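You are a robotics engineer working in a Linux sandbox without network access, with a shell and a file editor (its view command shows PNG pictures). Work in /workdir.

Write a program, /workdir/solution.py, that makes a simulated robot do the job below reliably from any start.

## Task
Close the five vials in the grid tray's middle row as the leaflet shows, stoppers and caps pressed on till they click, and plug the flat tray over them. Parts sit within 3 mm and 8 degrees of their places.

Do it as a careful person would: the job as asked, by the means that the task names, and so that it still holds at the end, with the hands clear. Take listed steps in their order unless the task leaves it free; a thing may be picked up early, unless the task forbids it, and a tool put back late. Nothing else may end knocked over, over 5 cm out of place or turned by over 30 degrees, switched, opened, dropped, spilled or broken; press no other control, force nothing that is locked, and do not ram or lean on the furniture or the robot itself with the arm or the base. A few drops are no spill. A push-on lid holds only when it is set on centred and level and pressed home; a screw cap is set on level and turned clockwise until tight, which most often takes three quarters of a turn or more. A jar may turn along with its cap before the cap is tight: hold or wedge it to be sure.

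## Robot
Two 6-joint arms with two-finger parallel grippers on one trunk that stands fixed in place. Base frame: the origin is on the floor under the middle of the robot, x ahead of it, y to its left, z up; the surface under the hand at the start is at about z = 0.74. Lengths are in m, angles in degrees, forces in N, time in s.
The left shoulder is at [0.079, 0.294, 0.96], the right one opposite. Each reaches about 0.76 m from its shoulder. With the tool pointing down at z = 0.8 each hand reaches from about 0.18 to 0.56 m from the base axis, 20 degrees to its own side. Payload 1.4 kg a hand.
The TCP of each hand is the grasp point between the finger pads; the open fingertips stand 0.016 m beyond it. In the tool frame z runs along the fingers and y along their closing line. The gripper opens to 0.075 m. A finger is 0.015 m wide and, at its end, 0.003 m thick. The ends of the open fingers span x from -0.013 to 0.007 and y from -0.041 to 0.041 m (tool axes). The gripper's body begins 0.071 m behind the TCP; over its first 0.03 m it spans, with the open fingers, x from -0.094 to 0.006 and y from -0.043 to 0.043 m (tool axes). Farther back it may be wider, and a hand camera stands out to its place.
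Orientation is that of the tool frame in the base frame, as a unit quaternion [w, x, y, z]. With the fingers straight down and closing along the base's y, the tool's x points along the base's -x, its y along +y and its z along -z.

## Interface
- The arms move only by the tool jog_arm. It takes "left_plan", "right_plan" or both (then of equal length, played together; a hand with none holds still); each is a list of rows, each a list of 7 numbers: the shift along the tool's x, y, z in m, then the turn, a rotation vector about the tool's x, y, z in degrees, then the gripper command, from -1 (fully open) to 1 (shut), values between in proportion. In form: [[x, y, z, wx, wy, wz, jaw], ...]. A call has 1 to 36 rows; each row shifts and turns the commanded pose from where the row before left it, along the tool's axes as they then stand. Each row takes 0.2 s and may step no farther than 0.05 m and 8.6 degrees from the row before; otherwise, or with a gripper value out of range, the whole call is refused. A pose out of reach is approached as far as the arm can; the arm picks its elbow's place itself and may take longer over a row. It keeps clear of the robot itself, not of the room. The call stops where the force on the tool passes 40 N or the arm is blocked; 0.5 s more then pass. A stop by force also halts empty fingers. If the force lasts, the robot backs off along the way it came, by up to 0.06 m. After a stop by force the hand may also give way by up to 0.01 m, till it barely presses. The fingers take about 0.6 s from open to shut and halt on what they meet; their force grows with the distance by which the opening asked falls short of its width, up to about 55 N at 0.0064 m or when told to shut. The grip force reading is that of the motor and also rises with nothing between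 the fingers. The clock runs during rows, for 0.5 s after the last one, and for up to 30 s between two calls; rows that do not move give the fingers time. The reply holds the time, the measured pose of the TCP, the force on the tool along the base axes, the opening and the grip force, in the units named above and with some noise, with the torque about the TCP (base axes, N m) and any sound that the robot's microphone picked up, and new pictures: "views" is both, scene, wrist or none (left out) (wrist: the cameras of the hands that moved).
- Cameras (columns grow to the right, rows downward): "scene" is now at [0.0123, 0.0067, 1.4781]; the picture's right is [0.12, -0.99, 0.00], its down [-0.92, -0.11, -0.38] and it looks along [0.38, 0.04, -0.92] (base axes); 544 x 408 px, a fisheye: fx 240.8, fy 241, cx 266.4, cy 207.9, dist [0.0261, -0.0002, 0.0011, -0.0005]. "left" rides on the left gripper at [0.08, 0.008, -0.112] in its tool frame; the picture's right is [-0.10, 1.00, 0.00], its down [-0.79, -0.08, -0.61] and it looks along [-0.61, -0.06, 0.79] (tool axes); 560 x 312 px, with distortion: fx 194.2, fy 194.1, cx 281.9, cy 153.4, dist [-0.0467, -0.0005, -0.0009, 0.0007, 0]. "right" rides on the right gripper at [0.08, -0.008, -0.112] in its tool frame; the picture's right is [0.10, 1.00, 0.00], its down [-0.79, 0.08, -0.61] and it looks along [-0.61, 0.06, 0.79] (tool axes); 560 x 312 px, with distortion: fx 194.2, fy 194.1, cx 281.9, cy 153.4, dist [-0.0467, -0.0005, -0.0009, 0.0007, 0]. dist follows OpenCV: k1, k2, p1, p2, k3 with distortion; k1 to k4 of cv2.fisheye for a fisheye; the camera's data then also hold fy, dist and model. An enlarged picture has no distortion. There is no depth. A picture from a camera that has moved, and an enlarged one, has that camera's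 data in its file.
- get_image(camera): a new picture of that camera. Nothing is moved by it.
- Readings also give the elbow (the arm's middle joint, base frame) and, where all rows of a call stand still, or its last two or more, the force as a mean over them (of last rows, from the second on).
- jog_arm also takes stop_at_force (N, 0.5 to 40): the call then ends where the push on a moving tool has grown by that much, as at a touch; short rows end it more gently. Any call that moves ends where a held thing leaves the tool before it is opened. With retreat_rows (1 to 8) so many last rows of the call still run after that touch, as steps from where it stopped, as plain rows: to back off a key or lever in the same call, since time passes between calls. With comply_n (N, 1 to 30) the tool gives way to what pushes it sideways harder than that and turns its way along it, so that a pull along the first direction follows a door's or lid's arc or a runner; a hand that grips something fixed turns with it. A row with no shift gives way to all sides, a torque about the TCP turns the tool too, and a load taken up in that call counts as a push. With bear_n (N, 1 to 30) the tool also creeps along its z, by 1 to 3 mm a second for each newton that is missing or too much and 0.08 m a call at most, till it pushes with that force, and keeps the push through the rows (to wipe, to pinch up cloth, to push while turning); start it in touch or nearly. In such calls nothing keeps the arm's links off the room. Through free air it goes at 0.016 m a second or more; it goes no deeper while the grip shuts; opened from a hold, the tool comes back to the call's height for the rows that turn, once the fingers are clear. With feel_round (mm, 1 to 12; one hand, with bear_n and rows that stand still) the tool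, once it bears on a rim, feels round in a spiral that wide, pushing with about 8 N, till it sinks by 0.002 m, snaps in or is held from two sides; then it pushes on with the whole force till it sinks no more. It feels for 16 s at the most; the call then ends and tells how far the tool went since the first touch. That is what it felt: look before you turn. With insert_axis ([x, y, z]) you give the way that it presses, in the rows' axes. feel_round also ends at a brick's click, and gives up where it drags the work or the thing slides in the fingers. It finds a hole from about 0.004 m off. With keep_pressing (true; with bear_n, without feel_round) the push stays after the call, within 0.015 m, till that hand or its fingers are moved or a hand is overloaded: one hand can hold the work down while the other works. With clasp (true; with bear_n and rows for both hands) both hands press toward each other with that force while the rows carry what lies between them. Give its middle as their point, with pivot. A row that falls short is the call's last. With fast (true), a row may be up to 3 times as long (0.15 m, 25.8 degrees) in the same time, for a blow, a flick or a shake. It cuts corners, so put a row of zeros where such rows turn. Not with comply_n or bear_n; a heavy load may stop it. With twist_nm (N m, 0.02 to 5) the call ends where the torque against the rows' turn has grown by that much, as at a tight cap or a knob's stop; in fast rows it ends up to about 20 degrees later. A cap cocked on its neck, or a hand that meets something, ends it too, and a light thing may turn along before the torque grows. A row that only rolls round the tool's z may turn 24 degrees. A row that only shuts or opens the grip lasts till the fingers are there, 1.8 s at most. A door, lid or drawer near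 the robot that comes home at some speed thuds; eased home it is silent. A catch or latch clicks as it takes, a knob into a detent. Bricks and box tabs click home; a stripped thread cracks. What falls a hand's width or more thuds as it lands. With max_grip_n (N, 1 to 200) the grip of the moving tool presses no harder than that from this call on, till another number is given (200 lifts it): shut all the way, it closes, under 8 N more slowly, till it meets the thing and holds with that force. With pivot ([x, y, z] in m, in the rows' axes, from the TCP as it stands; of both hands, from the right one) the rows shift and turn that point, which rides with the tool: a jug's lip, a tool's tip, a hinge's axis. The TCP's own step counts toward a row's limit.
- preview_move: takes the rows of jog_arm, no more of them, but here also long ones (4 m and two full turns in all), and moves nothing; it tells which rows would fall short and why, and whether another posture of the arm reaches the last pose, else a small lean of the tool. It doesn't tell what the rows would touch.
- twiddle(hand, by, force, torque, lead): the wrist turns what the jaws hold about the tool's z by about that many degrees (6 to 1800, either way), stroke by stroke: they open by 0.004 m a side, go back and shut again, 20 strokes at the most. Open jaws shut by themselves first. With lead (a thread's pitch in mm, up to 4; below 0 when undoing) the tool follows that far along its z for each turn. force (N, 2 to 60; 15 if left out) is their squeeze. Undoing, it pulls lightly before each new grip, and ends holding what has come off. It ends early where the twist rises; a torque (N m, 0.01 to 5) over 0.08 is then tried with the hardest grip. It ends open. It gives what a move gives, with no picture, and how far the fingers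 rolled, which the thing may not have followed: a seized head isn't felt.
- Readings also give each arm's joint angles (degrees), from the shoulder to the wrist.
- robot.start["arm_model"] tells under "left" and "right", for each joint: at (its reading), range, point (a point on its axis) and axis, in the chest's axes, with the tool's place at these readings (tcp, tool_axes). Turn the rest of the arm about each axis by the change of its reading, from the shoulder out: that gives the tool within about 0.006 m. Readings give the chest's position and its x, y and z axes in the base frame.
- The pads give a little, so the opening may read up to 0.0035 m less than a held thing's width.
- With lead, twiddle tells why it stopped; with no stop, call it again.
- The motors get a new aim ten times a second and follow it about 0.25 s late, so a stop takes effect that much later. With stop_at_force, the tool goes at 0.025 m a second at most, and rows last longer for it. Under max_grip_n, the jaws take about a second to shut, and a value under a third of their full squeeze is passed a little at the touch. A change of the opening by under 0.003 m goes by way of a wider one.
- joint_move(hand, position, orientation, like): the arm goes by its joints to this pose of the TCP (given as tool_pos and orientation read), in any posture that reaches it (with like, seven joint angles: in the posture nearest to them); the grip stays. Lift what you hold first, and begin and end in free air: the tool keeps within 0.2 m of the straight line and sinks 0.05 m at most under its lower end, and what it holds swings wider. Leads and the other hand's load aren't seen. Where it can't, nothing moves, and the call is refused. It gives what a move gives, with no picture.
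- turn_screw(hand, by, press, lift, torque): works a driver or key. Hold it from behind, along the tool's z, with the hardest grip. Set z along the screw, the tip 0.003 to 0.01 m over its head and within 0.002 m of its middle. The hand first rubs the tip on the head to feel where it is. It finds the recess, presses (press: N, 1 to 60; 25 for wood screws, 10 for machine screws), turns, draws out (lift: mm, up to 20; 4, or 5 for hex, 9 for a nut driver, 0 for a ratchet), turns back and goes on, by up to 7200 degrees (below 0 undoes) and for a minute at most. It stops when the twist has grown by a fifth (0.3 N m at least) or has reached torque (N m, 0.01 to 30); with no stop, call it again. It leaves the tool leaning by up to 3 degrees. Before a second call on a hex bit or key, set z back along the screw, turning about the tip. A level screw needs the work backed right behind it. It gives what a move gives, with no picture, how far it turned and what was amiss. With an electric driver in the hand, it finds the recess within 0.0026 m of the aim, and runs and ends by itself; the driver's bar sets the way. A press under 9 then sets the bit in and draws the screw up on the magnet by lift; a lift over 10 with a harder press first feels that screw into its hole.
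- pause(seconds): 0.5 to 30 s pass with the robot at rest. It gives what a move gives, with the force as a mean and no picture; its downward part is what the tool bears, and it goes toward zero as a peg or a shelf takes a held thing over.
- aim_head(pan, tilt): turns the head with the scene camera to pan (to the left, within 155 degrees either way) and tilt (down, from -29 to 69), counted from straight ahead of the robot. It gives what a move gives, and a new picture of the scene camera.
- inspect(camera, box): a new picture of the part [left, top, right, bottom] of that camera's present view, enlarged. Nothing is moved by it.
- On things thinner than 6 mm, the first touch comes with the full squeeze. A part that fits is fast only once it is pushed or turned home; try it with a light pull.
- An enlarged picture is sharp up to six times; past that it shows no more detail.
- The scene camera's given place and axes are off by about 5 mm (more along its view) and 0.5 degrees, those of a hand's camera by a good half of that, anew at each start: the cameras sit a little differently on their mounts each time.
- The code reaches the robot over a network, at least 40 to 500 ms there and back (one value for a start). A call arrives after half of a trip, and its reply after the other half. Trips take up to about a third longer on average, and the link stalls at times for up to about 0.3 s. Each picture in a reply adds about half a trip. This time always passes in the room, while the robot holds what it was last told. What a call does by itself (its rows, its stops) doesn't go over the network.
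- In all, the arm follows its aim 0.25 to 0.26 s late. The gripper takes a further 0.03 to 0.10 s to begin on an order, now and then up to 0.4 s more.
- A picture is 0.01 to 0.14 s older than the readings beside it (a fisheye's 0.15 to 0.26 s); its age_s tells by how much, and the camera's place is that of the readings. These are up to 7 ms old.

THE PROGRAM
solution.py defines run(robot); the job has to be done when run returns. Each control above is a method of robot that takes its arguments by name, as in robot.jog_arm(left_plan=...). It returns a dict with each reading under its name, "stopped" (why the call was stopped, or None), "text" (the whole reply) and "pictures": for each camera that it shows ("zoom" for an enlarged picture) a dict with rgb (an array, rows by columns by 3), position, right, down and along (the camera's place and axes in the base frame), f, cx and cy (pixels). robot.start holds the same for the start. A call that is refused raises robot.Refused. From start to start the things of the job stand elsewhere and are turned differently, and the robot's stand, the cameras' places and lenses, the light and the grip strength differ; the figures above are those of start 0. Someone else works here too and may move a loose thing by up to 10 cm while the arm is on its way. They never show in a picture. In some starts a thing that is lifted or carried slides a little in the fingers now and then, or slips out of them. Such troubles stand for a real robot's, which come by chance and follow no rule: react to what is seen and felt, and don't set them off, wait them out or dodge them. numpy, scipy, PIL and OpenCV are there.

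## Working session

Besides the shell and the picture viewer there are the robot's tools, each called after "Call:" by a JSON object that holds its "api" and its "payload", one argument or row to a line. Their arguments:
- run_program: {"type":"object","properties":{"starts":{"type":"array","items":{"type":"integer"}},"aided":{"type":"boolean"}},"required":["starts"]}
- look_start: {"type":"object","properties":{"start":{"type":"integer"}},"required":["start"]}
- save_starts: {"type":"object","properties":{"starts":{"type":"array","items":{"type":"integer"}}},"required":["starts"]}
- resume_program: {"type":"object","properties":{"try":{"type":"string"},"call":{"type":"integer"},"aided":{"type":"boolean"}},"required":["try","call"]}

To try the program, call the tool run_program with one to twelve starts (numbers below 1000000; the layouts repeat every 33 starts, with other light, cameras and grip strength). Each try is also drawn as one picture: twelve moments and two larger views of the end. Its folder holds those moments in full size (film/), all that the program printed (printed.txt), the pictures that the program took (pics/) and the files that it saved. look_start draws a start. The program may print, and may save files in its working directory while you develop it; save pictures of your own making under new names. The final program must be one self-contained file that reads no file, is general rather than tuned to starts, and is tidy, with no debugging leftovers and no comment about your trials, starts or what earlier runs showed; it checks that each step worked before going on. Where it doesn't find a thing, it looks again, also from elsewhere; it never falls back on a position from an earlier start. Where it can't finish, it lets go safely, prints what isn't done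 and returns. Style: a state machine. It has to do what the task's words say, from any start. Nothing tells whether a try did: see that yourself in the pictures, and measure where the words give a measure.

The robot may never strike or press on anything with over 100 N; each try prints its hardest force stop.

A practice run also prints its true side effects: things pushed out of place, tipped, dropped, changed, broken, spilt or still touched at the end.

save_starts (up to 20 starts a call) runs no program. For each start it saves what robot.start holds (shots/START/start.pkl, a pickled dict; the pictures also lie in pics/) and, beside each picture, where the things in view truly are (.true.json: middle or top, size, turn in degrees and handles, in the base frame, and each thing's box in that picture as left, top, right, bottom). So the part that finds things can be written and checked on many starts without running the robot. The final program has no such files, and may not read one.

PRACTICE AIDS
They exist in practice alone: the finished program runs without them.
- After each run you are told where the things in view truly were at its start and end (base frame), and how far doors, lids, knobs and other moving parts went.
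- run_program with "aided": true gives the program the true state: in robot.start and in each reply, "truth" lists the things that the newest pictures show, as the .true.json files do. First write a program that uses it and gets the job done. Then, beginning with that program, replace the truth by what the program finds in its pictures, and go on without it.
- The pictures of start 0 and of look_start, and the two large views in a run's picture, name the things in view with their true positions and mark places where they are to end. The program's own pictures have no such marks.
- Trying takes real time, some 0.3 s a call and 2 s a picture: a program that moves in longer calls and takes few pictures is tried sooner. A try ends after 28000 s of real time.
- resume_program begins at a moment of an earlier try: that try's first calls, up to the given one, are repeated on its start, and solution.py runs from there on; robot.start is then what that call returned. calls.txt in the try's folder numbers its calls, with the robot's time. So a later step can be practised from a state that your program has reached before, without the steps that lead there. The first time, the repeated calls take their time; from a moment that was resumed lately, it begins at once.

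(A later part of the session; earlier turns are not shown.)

```bash
cd /workdir && cat src/50_handling.py
```

```text
# ---------------------------------------------------------------- close work

FINE = 0.5 * MM
LIGHT_PUSH = 3.0


def sight_tray(view, guess):
    spread = [0.03, 0.03, 0.02, 0.03, 0.03, 0.1]
    image, guesses = whiteness(view.rgb), guess + np.outer(both_ways(9 * MM, 3 * MM), Z)
    start = seek(view, image, tray_outline, guesses, disc(np.eye(3), 15 * MM, 2 * MM), 2 * MM, 0.03)[0]
    match = match_edges(view, image, tray_outline, start, spread, (3 * MM, 1.5 * MM, 0, 0), 0.08)
    if match.share < 0.7:
        match = best_of([match, find_tray(view, guess.p, 0.15, spread) or match])
    if match.share < 0.45:
        raise Trouble("the grid tray is not where it was seen")
    return match.pose


def sight_part(arm, kind, guesses, radius, spread, axes=np.eye(3), above=-np.inf):
    """Matches of a part within `radius` of each guess, the likeliest first; only what is `above` that height counts."""
    view = arm.look_at(guesses[0](kind.shape.centre), 0.9 * kind.shape.size + radius + MM)
    image, outline = kind.feature(view.rgb), partial(kind.outline, above=above)
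    starts = seek(view, image, outline, guesses, disc(view.pose.R, radius, FINE), FINE, kind.contrast)
    return (match_edges(view, image, outline, start, spread, (1.4 * FINE, FINE, 0.6 * FINE), kind.contrast, axes,
                        centre=kind.shape.centre) for start in starts)


def sight_resting(arm, kind, guess, radius):
    if kind is COVERS:
        return sight_cover(arm.look(), guess, arm.pose.p, Z, [2 * MM, 3 * MM, 3 * MM, 0.04, 0.02, 0.02])
    guesses = guess + np.outer(both_ways(12 * MM, 3 * MM), unit(guess.p - arm.pose(arm.mount.p)))
    match = best_of(sight_part(arm, kind, guesses, radius, [0.02, 0.02, 0.012, 0.01, 0.01, 1e-4]))
    if match.share < 0.5:
        raise Trouble(f"the {kind.name} is not where it was seen")
    return match.pose


def sight_held(arm, kind, held):
    """The part's pose in the tool's frame; its distance from the camera is taken to be as it was."""
    middle = arm.pose @ Pose(held(kind.shape.centre))
    along = unit(middle.p - arm.pose(arm.mount.p))
    across = unit(np.cross(along, arm.pose.R[:, 0]))
    guesses = middle @ spun(Y, both_ways(24 * DEG, 2 * DEG)) @ middle.inverse @ arm.pose @ held
    match = next(sight_part(arm, kind, guesses, 5 * MM, [0.01, 0.002, 0.0005, 0.005, 0.05, 0.005],
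                            np.c_[np.cross(across, along), across, along]))
    return arm.pose.inverse @ match.pose if match.share > 0.45 else held


def sight_seated(arm, kind, seat):
    """How far the part is from home, or None if it is not to be seen there."""
    hidden = kind.entry - kind.home if kind in (VIALS, STOPPERS) else 0
    match = next(sight_part(arm, kind, seat[None], 6 * MM, [0.003, 0.003, 0.015, 0.05, 0.05, 1e-4], above=hidden - MM))
    return norm(match.pose(kind.shape.centre) - seat(kind.shape.centre)) if match.share > 0.4 else None


def sight_cover(view, guess, near, free_axis, spread):
    """The cover's pose. The spread holds at the point `near`, for its length, for `free_axis` and square to both."""
    image, pivot = colours(view.rgb), Pose(guess(COVER.nearest(guess.inverse(near))))
    third = unit(np.cross(guess.R @ [1, 0, 0.01], free_axis))
    angle, roll = combinations(both_ways(min(3 * spread[4], 24 * DEG), DEG), both_ways(3 * spread[3], 4 * DEG))
    rolled = guess @ Pose(SLAB.centre) @ spun(X, roll) @ Pose(-SLAB.centre)
    starts = seek(view, image, hollow_cover_outline, pivot @ spun(free_axis, angle) @ pivot.inverse @ rolled,
                  disc(view.pose.R, 18 * MM, 1.5 * MM), 1.5 * MM, COVERS.contrast)
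    match = best_of(match_edges(view, image, hollow_cover_outline, guess, spread, (3 * MM, 1.5 * MM, 0, 0), COVERS.contrast,
                                np.c_[np.cross(free_axis, third), free_axis, third], start, guess.inverse(pivot.p))
                    for start in [guess] + starts[:12])
    if match.share < 0.5:
        raise Trouble("the cover is not where it should be")
    return match.pose


def sight_held_cover(view, tool, held):
    """The cover's pose in the tool's frame; it turns most easily about the pads' closing line."""
    return tool.inverse @ sight_cover(view, tool @ held, tool.p, tool.R[:, 1], [4 * MM, 1.2 * MM, 4 * MM, 0.14, 0.3, 0.008])


def follow_tray(view, tray):
    """The grid tray's place on the table, from the little of it that the picture may show."""
    view.hide(CLOSED_ROW, tray)
    if view.shows(drawn(view, tray_outline, tray)[1]).sum() < 30:
        return tray
    match = match_edges(view, whiteness(view.rgb), tray_outline, tray, TableMap.ON_TABLE / 5, (4 * MM, 2 * MM, 0), 0.08)
    if match.share < 0.4:
        raise Trouble("the grid tray has been moved")
    return match.pose


def is_held(arm, grip):
    return -5 * MM < arm.opening - grip.widths < 3 * MM


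def grasp(kind, plan, things):
    """Closes the fingers on a part, guided by the hand's camera; gives the part's pose in the tool's frame."""
    arm, part, grip, pads = plan.arm, plan.part, plan.grip.poses, Z * 10 * MM
    way_out = kind.way_out(part @ grip, plan.grip.exits)
    arm.asked_opening = plan.grip.widths + FINGER_PLAY
    travel(arm, part @ grip + way_out, things, rest=4)
    part = sight_resting(arm, kind, part, 14 * MM)
    try:
        arm.settle(part @ grip + 0.8 * way_out, (1.5 + 2.5 * abs(unit(way_out))) * MM, pads, 4)
        arm.slide(part @ grip + 0.15 * way_out, rest=2)
        if kind in SMALL_PARTS:
            part = sight_resting(arm, kind, part, 4 * MM)
        arm.settle(part @ grip, kind.precision, pads, 10)
        arm.grip(0, kind.squeeze)
        if not is_held(arm, plan.grip):
            raise Trouble(f"the fingers have not closed on the {kind.name}")
    except Trouble:
        let_go(arm, kind, plan.grip)
        raise
    held = arm.pose.inverse @ part
    held += Y * -held(grip(pads))[1]
    return sight_held(arm, kind, held) if kind in SMALL_PARTS else held


def let_go(arm, kind, grip):
    arm.asked_opening = max(arm.opening + 8 * MM, grip.widths + FINGER_PLAY - 4 * MM * (kind in SMALL_PARTS))
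    arm.relax(rest=3)
    arm.nudge(kind.way_out(arm.pose, grip.exits))


def lower(arm, goal, point, touch, push):
    """Lowers a point of the tool toward its place at `goal` till it presses with `push`, or till there is a click.

    More than `touch` above that place it should be in free air, so the force that is read there is the joints' friction.
    A level hand gives way at the wrist, and is steered back.
    """
    friction, steering = 2.0, 0.3 * Z if goal.axis[2] < -0.3 else 0.4
    for _ in range(45):
        miss = goal(point) - arm.pose(point)
        free = -miss[2] > touch
        if free:
            friction = np.clip(arm.force[2], friction, 4)
        load = arm.force[2] - friction
        if arm.snapped or load > push + 3 * free or miss[2] > 12 * MM:
            return
        step = arm.give(point, -Z) if load > LIGHT_PUSH else np.r_[-2 * MM * Z, 0, 0, 0]
        arm.nudge(step + arm.step_at(point, 0.5 * miss * [1, 1, 0], steering * arm.pose.step_to(goal)[3:]), rest=0)


def work_in(arm, goal, point):
    """Stirs pins that rest in their funnels till they sink."""
    for _ in range(3):
        if (arm.pose(point) - goal(point))[2] > 2 * MM:
            arm.drive([(arm.aim + shift, 6 * MM) for shift in (*circle(8) * 4 * MM, 0 * X)])
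            lower(arm, goal + (arm.pose(point) - goal(point)) * [1, 1, 0], point, np.inf, LIGHT_PUSH + 1)
```

```bash
cd /workdir && cat src/60_job.py
```

```text
# ---------------------------------------------------------------- the job, as a state machine

State = Enum("State", "SURVEY CHOOSE CALIBRATE PICK HAND_OVER CARRY ALIGN INSERT PRESS CHECK SET_DOWN RECOVER FINISH DONE")


class Job:
    """Each state is the method of its name, which returns the next state. A Trouble leads to RECOVER."""
    PATIENCE = 8
    # Where to try again, in mm, along the camera's line of sight and across it.
    TRIAL_OFFSETS = ((-0.5, 0), (-0.5, 0), (-1.6, 0), (0.7, 0), (-0.5, 1.2), (-0.5, -1.2), (-2.8, 0), (1.8, 0))

    def __init__(self, robot):
        self.robot, self.head, self.random = robot, Head(robot), np.random.default_rng(1)
        self.arms = [Arm(robot, side) for side in ("left", "right")]
        self.stacks, self.covered = np.zeros(5, int), False
        self.scene, self.plan = None, NO_PLAN
        self.held = None              # the part's pose in the tool's frame
        self.tray = None              # the grid tray's pose, as last seen
        self.home = None              # the part's final pose in the grid tray's frame
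        self.unchecked = False        # a part has been let go in its seat, and not yet looked at
        self.attempts = self.troubles = self.regrips = 0

    def step(self, state):
        return getattr(self, state.name.lower())()

    def run(self, state=State.SURVEY):
        while state is not State.DONE:
            try:
                state = self.step(state)
            except Exception as trouble:
                print(f"{state.name.lower()}: {trouble}")
                self.troubles += 1
                state = State.RECOVER if self.troubles <= self.PATIENCE + 3 else State.FINISH

    @property
    def kind(self):
        return (*SMALL_PARTS, COVERS)[self.stacks.min()]

    @property
    def arm(self):
        return self.plan.arm

    @property
    def things(self):
        return self.scene.things if self.scene else [Thing(TRUNK, Pose())]

    @property
    def planner(self):
        seats = [2] if self.kind is COVERS else np.flatnonzero(self.stacks == self.stacks.min())
        return Planner(self.scene, self.kind, seats, self.arms, self.troubles, self.regrips)

    @property
    def onward(self):
        """The state that takes the held part where the plan has it go."""
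        return {ON_TABLE: State.SET_DOWN, IN_THE_AIR: State.HAND_OVER}.get(self.plan.place, State.CARRY)

    @property
    def true_grip(self):
        return self.plan.grip._replace(poses=self.held.inverse)

    @property
    def load(self):
        return placed(self.held, self.kind.shape.balls)

    @property
    def seat(self):
        return self.tray @ self.home

    @property
    def trial_offset(self):
        sight = spun(Z, bearing(self.seat.p - self.arm.pose(self.arm.mount.p)))
        return sight(np.r_[self.TRIAL_OFFSETS[self.attempts], 0] * MM)

    def tool_over_seat(self, height):
        """The tool's pose that has the held part's foot at that height over the tray."""
        return self.seat @ self.held.inverse + Z * (height - self.kind.home)

    def around(self, arm):
        """All that may be in that arm's way."""
        return self.things + [other.body(other.pose, other.opening, self.load if self.holds(other) else NO_LOAD)
                              for other in self.arms if other is not arm]

    def holds(self, arm):
        return self.held is not None and arm is self.arm

    def adopt(self, plan):
        self.plan, self.tray = plan, self.scene.tray
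        self.home = self.tray.inverse @ plan.target
        self.attempts, plan.arm.snapped = 0, False

    def park(self):
        for arm in sorted(self.arms, key=self.holds):
            if self.holds(arm):
                self.bring(parking_pose(arm, self.things, self.load))
            elif norm(arm.pose.p - arm.park.p) > 0.04:
                travel(arm, arm.park, self.around(arm))

    def bring(self, tool):
        travel(self.arm, tool, self.things, self.load)
        self.check_grip()

    def check_grip(self):
        if self.arm.opening < 2 * MM:
            self.held = None
            raise Trouble(f"the {self.kind.name} has slipped out of the fingers")

    def sight_load(self):
        """Finds the part in the fingers. The cover is too large for the hand's camera; the head's picture is given back."""
        arm = self.arm
        self.check_grip()
        if self.kind in SMALL_PARTS:
            self.held = sight_held(arm, self.kind, self.held)
            return None
        view = self.head.look_at(arm.pose(self.held(COVER.centre)), 0.18)
        arm.hide_in(view)
        self.held = sight_held_cover(view, arm.pose, self.plan.grip.poses.inverse)
        view.hide(COVER, arm.pose @ self.held)
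        return view

    def sight_work(self):
        view = self.sight_load()
        self.tray = follow_tray(view, self.tray) if view else sight_tray(self.arm.look(), self.tray)

    def release(self):
        self.scene.things.append(Thing(self.kind.shape, self.arm.pose @ self.held))
        self.held = None
        let_go(self.arm, self.kind, self.plan.grip)

    def survey(self):
        self.park()
        self.scene = Scene(self.head.overview(), self.stacks)
        if self.kind is COVERS:
            self.head.register(self.scene.tray)
        return State.CHOOSE if all(arm.calibrated for arm in self.arms) else State.CALIBRATE

    def choose(self):
        if self.held is not None:
            self.adopt(self.planner.put_away(self.arm, self.true_grip))
            return self.onward
        if self.troubles > self.PATIENCE:
            return State.FINISH
        if not self.scene.loose(self.kind):
            raise Trouble(f"no {self.kind.name} is to be seen")
        self.adopt(self.planner.fetch(self.scene.loose(self.kind)))
        return State.PICK

    def calibrate(self):
        """Looks at the grid tray from postures that differ widely, and fits the arm's model to what is seen."""
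        arm, tray = next(arm for arm in self.arms if not arm.calibrated), self.scene.tray
        arm.asked_opening = FULLY_OPEN
        arm.sightings, visited, mounted = [], [], False
        while len(arm.sightings) < 7 and len(visited) < 12:
            margin = 55 * MM if len(arm.sightings) < 3 else 35 * MM
            options = lookouts(arm, tray(HOLES), self.things, margin, self.random)
            novelty = norm(options[:, None] - visited).min(1) if visited else -norm(options - options.mean(0))
            visited.append(options[novelty.argmax()])
            travel(arm, arm.model.tool(visited[-1]), self.things, margin=margin, rest=5)
            mounted = mounted or arm.find_mount()
            match = find_tray(arm.look(), tray.p, 0.05, [0.05] * 3 + [0.1] * 3)
            if mounted and match:
                arm.learn(tray, match.pose)
        self.survey()
        if len(arm.sightings) < 5 or norm(self.scene.tray(SOCKETS) - tray(SOCKETS)).max() > 3 * MM:
            raise Trouble(f"the {arm.side} hand has too few views of the grid tray where it now is")
        arm.calibrated = True
        return State.CHOOSE if arm is self.arms[-1] else State.CALIBRATE

    def pick(self):
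        self.held = grasp(self.kind, self.plan, self.things)
        self.scene.things = self.scene.without(self.plan.part.p)
        self.arm.nudge(Z * 20 * MM, rest=0)
        return self.onward

    def hand_over(self):
        """Holds the cover out, and lets go of it once the other hand has it."""
        giver, grip = self.arm, self.plan.grip
        self.bring(self.plan.target @ self.held.inverse)
        with suppress(Trouble):
            self.sight_load()
        giver.settle(self.plan.target @ self.held.inverse, 5 * MM, turn_within=2 * DEG)
        plan = self.planner.take_over(giver, self.true_grip)
        self.held = grasp(self.kind, plan, self.around(plan.arm))
        self.adopt(plan)
        let_go(giver, self.kind, grip)
        travel(giver, giver.park, self.around(giver))
        self.regrips += 1
        return self.onward

    def carry(self):
        self.bring(self.tool_over_seat(HOVER))
        self.sight_work()
        if norm(self.seat.p - self.plan.target.p) > 15 * MM:
            raise Trouble("the grid tray has been moved")
        return State.ALIGN

    def align(self):
        arm, kind = self.arm, self.kind
        arm.slide(self.tool_over_seat(kind.entry + 9 * MM), rest=3)
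        self.sight_work()
        if self.attempts == len(self.TRIAL_OFFSETS):
            raise Trouble(f"the {kind.name} does not go home")
        if norm(self.held.inverse.step_to(self.plan.grip.poses)[3:]) > 14 * DEG or not is_held(arm, self.plan.grip):
            raise Trouble(f"the {kind.name} has turned in the fingers")
        above = self.tool_over_seat(kind.entry + 6 * MM) + self.trial_offset
        arm.settle(above, np.array([0.8, 0.8, 2.5]) * MM, self.held.p, 7, min(1.2 * DEG, 1.2 * MM / kind.shape.size))
        self.sight_work()
        return State.INSERT

    def insert(self):
        """Sets the part in lightly. Only a cap that is seen to be on is then pressed while it is held."""
        arm, kind = self.arm, self.kind
        goal = self.tool_over_seat(kind.home) + self.trial_offset
        lower(arm, goal, self.held.p, kind.entry - kind.home + MM, LIGHT_PUSH + 0.6 * self.attempts)
        if kind is COVERS:
            work_in(arm, goal, self.held.p)
        self.sight_work()
        part = self.seat.inverse @ arm.pose @ self.held
        inside = part(kind.feet)[:, 2].max() < kind.leeway and part.tilt < 7 * DEG
        if inside and kind is CAPS:
            lower(arm, arm.pose, self.held.p, np.inf, 14)
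        if not (arm.snapped or inside and kind is not CAPS):
            arm.relax()
            self.attempts += 1
            return State.ALIGN
        self.unchecked, self.attempts = True, 0
        self.release()
        return State.PRESS if kind.clicks and not arm.snapped else State.CHECK

    def press(self):
        """Presses on the part's middle with the fingertips."""
        arm, kind = self.arm, self.kind
        arm.asked_opening = 4 * MM
        tip, top = FINGER_TIP * Z + finger_flare(0) * X, Z * kind.shape.height
        travel(arm, pressing_pose(arm, tip, self.seat(top + 20 * MM * Z), self.things), self.things, rest=3)
        if kind is not COVERS:
            self.tray = sight_tray(arm.look(), self.tray)
        touching = arm.pose + (self.seat(top) - arm.pose(tip))
        arm.slide(touching + 10 * MM * Z)
        arm.settle(touching + 10 * MM * Z, np.array([1, 1, 3]) * MM, tip)
        self.attempts += 1
        lower(arm, touching, tip, 5 * MM, 6 + 4 * self.attempts)
        arm.relax()
        arm.nudge(10 * MM * Z, rest=0)
        arm.asked_opening = 40 * MM
        arm.nudge(20 * MM * Z, rest=2)
        return State.CHECK

    def distance_from_home(self):
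        """How far the part that was let go lies from its place, or None if it is not to be seen there."""
        if self.kind is COVERS:
            self.park()
            view = self.head.look_over(self.tray)
            cover = sight_cover(view, self.seat, self.seat.p, Z, [2 * MM, 0.03, 2 * MM, 0.1, 0.01, 0.1])
            view.hide(COVER, cover)
            self.tray = follow_tray(view, self.tray)
            return norm(cover(SOCKETS + SLAB.centre) - self.seat(SOCKETS + SLAB.centre)).max()
        for step in np.array([[0, 0, 0], [0, 0, 25], [-15, 0, 20]]) * MM:
            self.arm.nudge(step)
            self.tray = sight_tray(self.arm.look(), self.tray)
            miss = sight_seated(self.arm, self.kind, self.seat)
            if miss is not None:
                return miss
        return None

    def check(self):
        """Counts the part once it has clicked or is seen to be home; what is seen to be off is pressed again first."""
        snapped, miss = self.arm.snapped, self.distance_from_home()
        home = miss is not None and miss < 3 * MM
        if miss is not None and not (home and snapped >= self.kind.clicks) and self.attempts < 3:
            return State.PRESS
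        self.unchecked = False
        if not (snapped or home):
            raise Trouble(f"the {self.kind.name} is not in its seat")
        if self.kind is COVERS:
            self.covered = True
            return State.FINISH
        self.stacks[self.plan.place] += 1
        self.troubles = self.regrips = 0
        return State.SURVEY

    def set_down(self):
        arm = self.arm
        self.bring(self.plan.target @ self.held.inverse + 40 * MM * Z)
        with suppress(Trouble):
            self.sight_load()
        self.bring(self.plan.target @ self.held.inverse + 20 * MM * Z)
        points = self.held(self.kind.shape.points)
        touching = arm.pose + Z * (TABLE - arm.pose(points)[:, 2].min())
        arm.settle(touching + 12 * MM * Z, 3 * MM)
        lower(arm, touching, np.zeros(3), 5 * MM, LIGHT_PUSH)
        self.release()
        self.regrips += 1
        return State.SURVEY

    def recover(self):
        """Takes the load off the hand and lifts it out of whatever it is in."""
        arm = self.arm
        if arm and arm.pose.p[2] < TABLE + 0.12:
            arm.relax()
            arm.nudge(30 * MM * Z)
        return State.CHECK if self.unchecked else State.SURVEY

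    def finish(self):
        """Leaves the hands empty and clear, and tells what is not done."""
        with suppress(Exception):
            while self.held is not None and self.regrips < 3 * self.PATIENCE:
                self.step(self.choose())
        with suppress(Exception):
            self.park()
        missing = [f"the {kind.name} of place {seat + 1}"
                   for seat, count in enumerate(self.stacks) for kind in SMALL_PARTS[count:]]
        print("The job is done." if self.covered else "Not fitted: " + ", ".join(missing + ["the cover"]))
        return State.DONE


def run(robot):
    Job(robot).run()
```

```bash
cd /workdir && cat src/40_planning.py && cat src/25_kinds.py
```

```text
# ---------------------------------------------------------------- routes and grips

ROOMY = 60 * MM
GRAZE = 3 * MM
HOVER = 55 * MM


def clearance(balls, things, most=ROOMY):
    """The least gap, up to `most`, between each set of balls and the things."""
    centres, radii = balls[..., :3], balls[..., 3]
    low, high = (centres - radii[..., None]).min(1) - most, (centres + radii[..., None]).max(1) + most
    gaps = np.full(len(balls), most)
    for shape, pose in things:
        corners = pose(shape.points)
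        near = ((low < corners.max(0)) & (high > corners.min(0))).all(1)
        gaps[near] = np.minimum(gaps[near], (shape.distance(pose.inverse(centres[near])) - radii[near]).min(1))
    return gaps


def headroom(balls):
    return (balls[..., 2] - balls[..., 3]).min(1) - TABLE


def raised(arm, angles, level):
    """The angles that have the tool at least at that level, and no nearer the arm's base than need be."""
    tool = arm.model.tool(angles)
    pulls = np.outer(np.r_[0:0.2:0.015, 0:-0.1:-0.02], unit((arm.base - tool.p) * [1, 1, 0]))
    options = arm.model.solve(tool + pulls + Z * max(level - tool.p[2], 0))
    return next(iter(options[slack(options) >= min(slack(angles) - 1e-3, 0)]), angles)


def find_route(arm, goal, things, hand, margin):
    """The lowest way to `goal` that keeps `margin` from all things but near its ends, else the one that is least tight."""
    ends, routes = (arm.angles, arm.angles_for(goal)), []
    levels = TABLE + np.array([0, 0.09, 0.12, 0.15, 0.19, 0.25, 0.33])
    for lift, level, inward in itertools.product((0, 0.3, 0.6), levels, (0, 0.25)):
        first, last = (raised(arm, end, level) for end in ends)
        middles = np.linspace(first, last, 5)[1:4] if lift else np.array([first + last]) / 2
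        middles = (middles + [0, -inward - lift, inward, 0, 0, 0]).clip(LOWEST_ANGLES, HIGHEST_ANGLES)
        corners = np.array([ends[0], first, *(raised(arm, middle, level) for middle in middles), last, ends[1]])
        angles = np.concatenate([np.linspace(a, b, 2 + int(abs(b - a).max() / DEG)) for a, b in zip(corners, corners[1:])])
        balls = arm.model.balls(angles, hand)
        way = np.r_[0, np.cumsum(norm(np.diff(balls[..., :3], axis=0)).max(1))]
        gaps = np.minimum(clearance(balls, things), headroom(balls))
        wanted = np.minimum(margin, np.minimum(gaps[0] + 0.2 * way, gaps[-1] + 0.2 * (way[-1] - way)))
        routes.append(((wanted - gaps).max(), angles, way, gaps))
        if routes[-1][0] < 2 * MM:
            break
    _, angles, way, gaps = min(routes, key=lambda route: route[0])
    if gaps.min() < min(0, gaps[0], gaps[-1]) - 2 * MM:
        raise Trouble(f"there is no free way for the {arm.side} arm")
    paces = np.clip(0.55 * minimum_filter1d(gaps, 7), 7 * MM, 30 * MM)
    rows = np.r_[0, np.cumsum(np.diff(way) / paces[1:])]
    marks = np.linspace(0, rows[-1], 2 + int(rows[-1]))[1:]
    return [(each, 45 * MM) for each in np.stack([np.interp(marks, rows, joint) for joint in angles.T], 1)]


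def travel(arm, goal, things, load=NO_LOAD, margin=22 * MM, rest=2):
    hand = np.r_[hand_balls(max(arm.opening, arm.asked_opening)), load]
    arm.follow(find_route(arm, goal, things, hand, margin), rest)


def parking_pose(arm, things, load):
    """The pose nearest the arm's own place, out of the head's sight, in which its load touches nothing."""
    out, roll = combinations([0, 0.05, 0.1], both_ways(90 * DEG, 15 * DEG))
    tools = arm.park @ spun(Z, roll) + np.outer(out, unit(arm.park.p - arm.base))
    return tools[clearance(placed(tools, load), things).argmax()]


def lookouts(arm, points, things, margin, random):
    """Joint angles, of many kinds, at which the hand is in free air and its camera has most of the points in sight."""
    count, middle = 4000, points.mean(0)
    heading, pitch, roll = random.uniform([-50, 0, -75], [50, 70, 75], (count, 3)).T * DEG
    tools = leaning(bearing(middle - arm.base) + heading, pitch) @ spun(Z, roll)
    tools += middle - (tools @ arm.mount @ Pose(random.uniform([-0.08, -0.09, 0.16], [0.08, 0.02, 0.3], (count, 3)))).p
    angles = arm.model.solve(tools)
    tools, angles = tools[slack(angles) > 5 * DEG], angles[slack(angles) > 5 * DEG]
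    view = View(arm.lens, arm.mount)
    for slab in finger_slabs(FULLY_OPEN, MM):
        view.mask(slab)
    balls = arm.model.balls(angles, hand_balls(FULLY_OPEN))
    return angles[(view.shows(view.project(tools.inverse(points))).mean(1) > 0.8)
                  & (unit(tools(arm.mount.p) - middle)[:, 2] > 0.45)
                  & (np.minimum(clearance(balls, things), headroom(balls)) >= margin)]


def awkwardness(arm, tools, targets, opening, things):
    """Grows as the joints near their ends, as the hand nears the things, and where these hide the targets from
    its camera; infinite where a pose cannot be taken."""
    costs, hand = np.full(len(tools), np.inf), hand_balls(opening)
    angles = arm.model.solve(tools)
    able = np.flatnonzero(slack(angles) > 0)
    balls = arm.model.balls(angles[able], hand)
    able, balls = able[headroom(balls) > 0], balls[headroom(balls) > 0]
    gaps = np.minimum(clearance(balls, things, 25 * MM), headroom(balls[:, np.flatnonzero(hand[:, 2] < -30 * MM)]))
    able, gaps = able[gaps > -GRAZE], gaps[gaps > -GRAZE]
    sight = np.linspace(tools[able](arm.mount.p), targets[able], 20, axis=1)[:, 2:-2]
    costs[able] = (6 * np.exp(-gaps / (5 * MM)) + 12 * (gaps < 0) + 3 * np.exp(-slack(angles[able]) / (8 * DEG))
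                   + 8 * (clearance(np.insert(sight, 3, 4 * MM, axis=2), things, MM) < 0))
    return costs


def pressing_pose(arm, tip, target, things):
    """An easy pose, not far from the present one, that has the tip of the closed fingers at the target."""
    tools = leaning(*combinations(np.arange(-120, 121, 5) * DEG, np.arange(10, 51, 2.5) * DEG)) @ Pose(-tip) + target
    costs = awkwardness(arm, tools, tools.p, 0, things) + 6 * norm(arm.pose.step_to(tools)[:, 3:])
    costs[slack(arm.model.solve(tools + Z * -30 * MM)) < 0] = np.inf
    if not np.isfinite(costs.min()):
        raise Trouble(f"the {arm.side} arm cannot press there")
    return tools[costs.argmin()]


# A pose of a part, and where that is. For each arm and grip: the cost, and the best of the part's like poses.
Stop = namedtuple("Stop", "place costs parts")
# Who takes the part, from where and how; then where it goes: to a seat, given by its number, or to one of two others.
Plan = namedtuple("Plan", "cost arm part grip target place")
ON_TABLE, IN_THE_AIR = "table", "air"
NO_PLAN = Plan(np.inf, None, None, None, None, None)


class Planner:
    """Chooses arm and grip for parts of one kind; where no single grip will do, by way of the table or the other hand."""
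    EASY = 7.0

    def __init__(self, scene, kind, seats, arms, troubles, regrips):
        self.scene, self.kind, self.seats, self.arms, self.grips = scene, kind, seats, arms, kind.grips
        self.random, self.noise, self.regrip_cost = np.random.default_rng(troubles), 0.5 * troubles, 3.0 + regrips

    def stop(self, pose, things, place=ON_TABLE, allowed=True):
        grips, parts = self.grips, pose @ self.kind.turns
        tools = parts[None] @ grips.poses[:, None]
        tips, way_out = tools(FINGER_TIP * Z), self.kind.way_out(tools, grips.exits[:, None])
        costs = np.where(allowed, self.noise * self.random.random((len(self.arms), len(grips.poses), len(parts))), np.inf)
        lifted = tools + Z * {ON_TABLE: 40 * MM, IN_THE_AIR: 0}.get(place, HOVER - self.kind.home)
        for arm, own in zip(self.arms, costs):
            own[slack(arm.model.solve(lifted)) < -2 * DEG] = np.inf
            for each, width in itertools.product((tools, tools + way_out), np.unique(grips.widths)):
                some = np.isfinite(own) & (grips.widths == width)[:, None]
                own[some] += awkwardness(arm, each[some], tips[some], width + FINGER_PLAY, things) / 2
        return Stop(place, costs.min(2), parts[costs.argmin(2)])

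    def seat_stops(self):
        poses = self.scene.tray @ Pose(HOLES + Z * self.kind.home)
        return [self.stop(poses[seat], self.scene.without(poses.p[seat]), seat) for seat in self.seats]

    def offer(self, arm, part, grip, things):
        """The stop at which the other arm takes the part from this one."""
        body = arm.body(part @ grip.poses, grip.widths + FINGER_PLAY)
        return self.stop(part, things + [body], IN_THE_AIR, [[[each is not arm]] for each in self.arms])

    def leg(self, take, give, onward=0.0):
        """The best plan in which one arm keeps one grip."""
        costs = take.costs + self.grips.costs + give.costs + onward
        best = arm, grip = np.unravel_index(costs.argmin(), costs.shape)
        return Plan(costs[best], self.arms[arm], take.parts[best], self.grips.only(grip), give.parts[best], give.place)

    def free_places(self, things, tilts):
        """Random poses in which the part could lie on the table; for the cover, also poses on its stand."""
        count, chart, rests = 3000, self.scene.map, Pose.stack([self.kind.resting(tilt) for tilt in tilts])
        poses = spun(Z, self.random.uniform(0, 2 * np.pi, count)) @ rests[self.random.integers(len(rests), size=count)]
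        poses += self.random.uniform([0.25, -0.4, TABLE], [0.62, 0.4, TABLE], (count, 3))
        balls = placed(poses, self.kind.shape.balls)
        on_table = chart.value(cv2.erode(chart.top, np.ones((61, 61))), balls[..., :3] * [1, 1, 0] + Z * TABLE).all(1)
        stands = [pose @ COVER_ON_STAND for shape, pose in things if shape is STAND and self.kind is COVERS]
        return [*poses[on_table][clearance(balls[on_table], things, 20 * MM) >= 20 * MM][:60],
                *(pose @ Pose(X * self.random.uniform(-15, 15) * MM) for pose in stands)]

    def hand_overs(self, take, onward, things):
        """Plans that hold the cover out for the other hand, in random poses between the arms."""
        for *middle, yaw, roll in self.random.uniform([0.33, -0.1, 0.88, 0, 0], [0.5, 0.1, 0.98, 7, 7], (60, 5)):
            pose = spun(Z, yaw) @ spun(X, roll) @ Pose(-SLAB.centre) + middle
            plan = self.leg(take, self.stop(pose, things, IN_THE_AIR, np.isfinite(take.costs)[..., None]))
            if np.isfinite(plan.cost) and clearance(placed(pose[None], COVER.balls), things) > 40 * MM:
                offer = self.offer(plan.arm, plan.target, plan.grip, things)
                yield plan._replace(cost=plan.cost + self.regrip_cost + (offer.costs + self.grips.costs + onward).min())

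    def first_leg(self, plan, take, give, things):
        """The given plan or, if that is awkward and they are better, the first of several legs."""
        stops = []
        for patience in range(5):
            if plan.cost < self.EASY + 2.5 * patience:
                break
            tilts = self.kind.rests + (0,) * bool(patience > 1 and np.isinf(plan.cost))
            stops += [self.stop(pose, things) for pose in self.free_places(things, tilts)]
            costs, onward = np.reshape([stop.costs for stop in stops], (-1, *give.costs.shape)), give.costs
            for _ in range(3):
                values = (costs + self.grips.costs + onward).min((1, 2), initial=100) + self.regrip_cost
                onward = np.minimum(onward, (costs + values[:, None, None]).min(0, initial=np.inf))
            others = self.hand_overs(take, onward, things) if self.kind is COVERS else ()
            plan = min([plan, *map(partial(self.leg, take), stops, values), *others], key=lambda each: each.cost)
        if not np.isfinite(plan.cost):
            raise Trouble(f"no way is found to move the {self.kind.name}")
        return plan

    def fetch(self, parts):
        """The next move, given the loose parts' poses."""
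        takes, gives = [self.stop(pose, self.scene.without(pose.p)) for pose in parts], self.seat_stops()
        plans = [[self.leg(take, give) for give in gives] for take in takes]
        costs = np.array([[plan.cost for plan in row] for row in plans]).clip(0, 2 * self.EASY)
        costs += [[min(take.costs.min(), 20) / 100] for take in takes]
        part, seat = min(zip(*linear_sum_assignment(costs)), key=costs.__getitem__)
        return self.first_leg(plans[part][seat], takes[part], gives[seat], self.scene.without(parts[part].p))

    def take_over(self, arm, grip):
        """The other arm's move with the part that this one holds out."""
        take, give = self.offer(arm, arm.pose @ grip.poses.inverse, grip, self.scene.things), self.seat_stops()[0]
        return self.first_leg(self.leg(take, give), take, give, self.scene.things)

    def put_away(self, arm, grip):
        """The way to a new grip on the part that the arm holds."""
        self.grips += grip.only(None)
        give = self.seat_stops()[0]
        take = Stop(None, np.full(give.costs.shape, np.inf), give.parts)
        take.costs[self.arms.index(arm), -1] = 0
        return self.first_leg(NO_PLAN, take, give, self.scene.things)


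# ---------------------------------------------------------------- the parts and their grips

Thing = namedtuple("Thing", "shape pose")


class Grips(namedtuple("Grips", "poses widths costs exits")):
    """Arrays: the tool's poses in the part's frame, the widths between the pads, how unwelcome each grip is,
    and the shifts, in the tool's frame, that take the open fingers off the part."""

    @staticmethod
    def of(poses, width, costs, way_off=0 * X):
        return Grips(poses, np.full(len(poses), width), np.zeros(len(poses)) + costs, way_off @ poses.R)

    def only(self, index):
        return Grips(*(each[index] for each in self))

    def __add__(self, other):
        return Grips(Pose.stack([self.poses, other.poses]), *joined([self[1:], other[1:]]))


def pinching(heading, pitch, depth):
    """Leaning poses of the tool whose pads reach `depth` below the origin."""
    pitches, index = np.unique(np.clip(wrap(pitch, np.pi), -30 * DEG, 50 * DEG), return_inverse=True)
    return leaning(heading, pitch) @ Pose(-np.array([pad_point(each, depth) for each in pitches])[index])


def round_grips(width, height, depth):
    """Grips across a round part, at every slant to its axis; at some 25 degrees the camera shows it best."""
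    slants = np.r_[-180:180:5, 42.5, 47.5] * DEG
    costs = np.minimum(((slants - 25 * DEG) / np.where(slants > 25 * DEG, 35 * DEG, 20 * DEG)) ** 2, 2)
    return Grips.of(pinching(0, slants, depth * MM) + Z * height * MM, width * MM, costs)


def cover_grips():
    """Grips on the rim, as one holds a plate, and across the cover, from either face."""
    along, depth, angle, roll = combinations(np.arange(-99, 100, 11) * MM, np.array([11, 15]) * MM,
                                             np.arange(20, 161, 10) * DEG, [-np.pi / 2, np.pi / 2])
    tips = np.c_[along, depth - 27 * MM, np.full(len(along), SLAB.centre[2])]
    grips = Grips.of(leaning(angle, np.pi / 2) @ spun(Z, roll) @ Pose([-MM, 0, -FINGER_TIP]) + tips, 16.5 * MM,
                     1.5 + (along / (70 * MM)) ** 2 + 0.5 * (depth < 13 * MM), -35 * MM * Y)
    along, pitch = combinations(np.arange(-75, 76, 15) * MM, np.arange(-30, 61, 5) * DEG)
    for face, depth in ((Pose(), 10 * MM), (spun(X, np.pi), 5 * MM)):
        grips += Grips.of(face @ pinching(0, pitch, depth) + (SLAB.centre + np.outer(along, X)), 54 * MM,
                          (along / (40 * MM)) ** 2, face(35 * MM * Z))
    grips = grips.only(grips.poses.inverse(COVER.points)[..., 2].min(1) > -0.13)
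    for width in np.unique(grips.widths):
        hand, some = hand_balls(width + FINGER_PLAY), grips.widths == width
        gaps = COVER.distance(grips.poses[some](hand[:, :3])) - hand[:, 3]
        grips.costs[some] += np.where(gaps.min(1) > 0, 3 * np.exp(-gaps[:, hand[:, 2] < -0.07].min(1) / (5 * MM)), np.inf)
    return grips.only(np.isfinite(grips.costs))


@dataclass(eq=False)
class Kind:
    """What the program knows of one kind of part. Heights are those of its foot over the tray's top."""
    name: str
    shape: Shape
    grips: Grips
    feature: object           # gives the picture values that fall across its outline
    contrast: float           # by at least this much
    entry: float              # the height at which it first meets its seat
    home: float               # the height at which it is home
    leeway: float             # how far short of home it is surely in its seat
    rests: tuple              # the tilts, in degrees, at which it may be put on the table
    details: tuple = ()       # shapes whose outlines show within its own
    clicks: bool = False
    feet: tuple = ((0, 0, 0),)
    symmetry: int = 36
    squeeze: float = 30
    precision: float = 0.9 * MM

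    @property
    def turns(self):
        return spun(Z, np.arange(self.symmetry) * 2 * np.pi / self.symmetry)

    def outline(self, eye, above=-np.inf):
        points, normals = joined([shape.outline(eye) for shape in (self.shape, *self.details)])
        return points[points[:, 2] > above], normals[points[:, 2] > above]

    def resting(self, tilt):
        """The part's pose on a surface at the origin, its middle over it."""
        pose = spun(X, tilt * DEG) @ Pose(-self.shape.centre)
        return pose + Z * -pose(self.shape.points)[:, 2].min()

    def way_out(self, tools, exits):
        """The shift that takes open fingers clear of the part: straight up, where the grip has no exit of its own."""
        return (tools.R @ exits[..., None])[..., 0] + Z * (4 * MM if exits.any() else self.shape.height / 2 + 18 * MM)


VIALS = Kind("vial", VIAL, round_grips(24.8, 28.5, 7), colours, 0.03,
             entry=0, home=-16 * MM, leeway=5 * MM, rests=(0,), details=(VIAL_LIP, POWDER))
STOPPERS = Kind("stopper", STOPPER, round_grips(19, 11, 5), darkness, 0.05,
                entry=32 * MM, home=23 * MM, leeway=6.5 * MM, rests=(0, 90), clicks=True)
CAPS = Kind("cap", CAP, round_grips(25.7, 9, 5.5), blueness, 0.06,
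            entry=36 * MM, home=25.7 * MM, leeway=2.5 * MM, rests=(0, 90), clicks=True)
COVERS = Kind("cover", COVER, cover_grips(), colours, 0.05,
              entry=0, home=-PIN_LENGTH, leeway=4.5 * MM, rests=(64, 90, 180), feet=tuple(SOCKETS),
              symmetry=2, squeeze=200, precision=1.5 * MM)
SMALL_PARTS = (VIALS, STOPPERS, CAPS)
```

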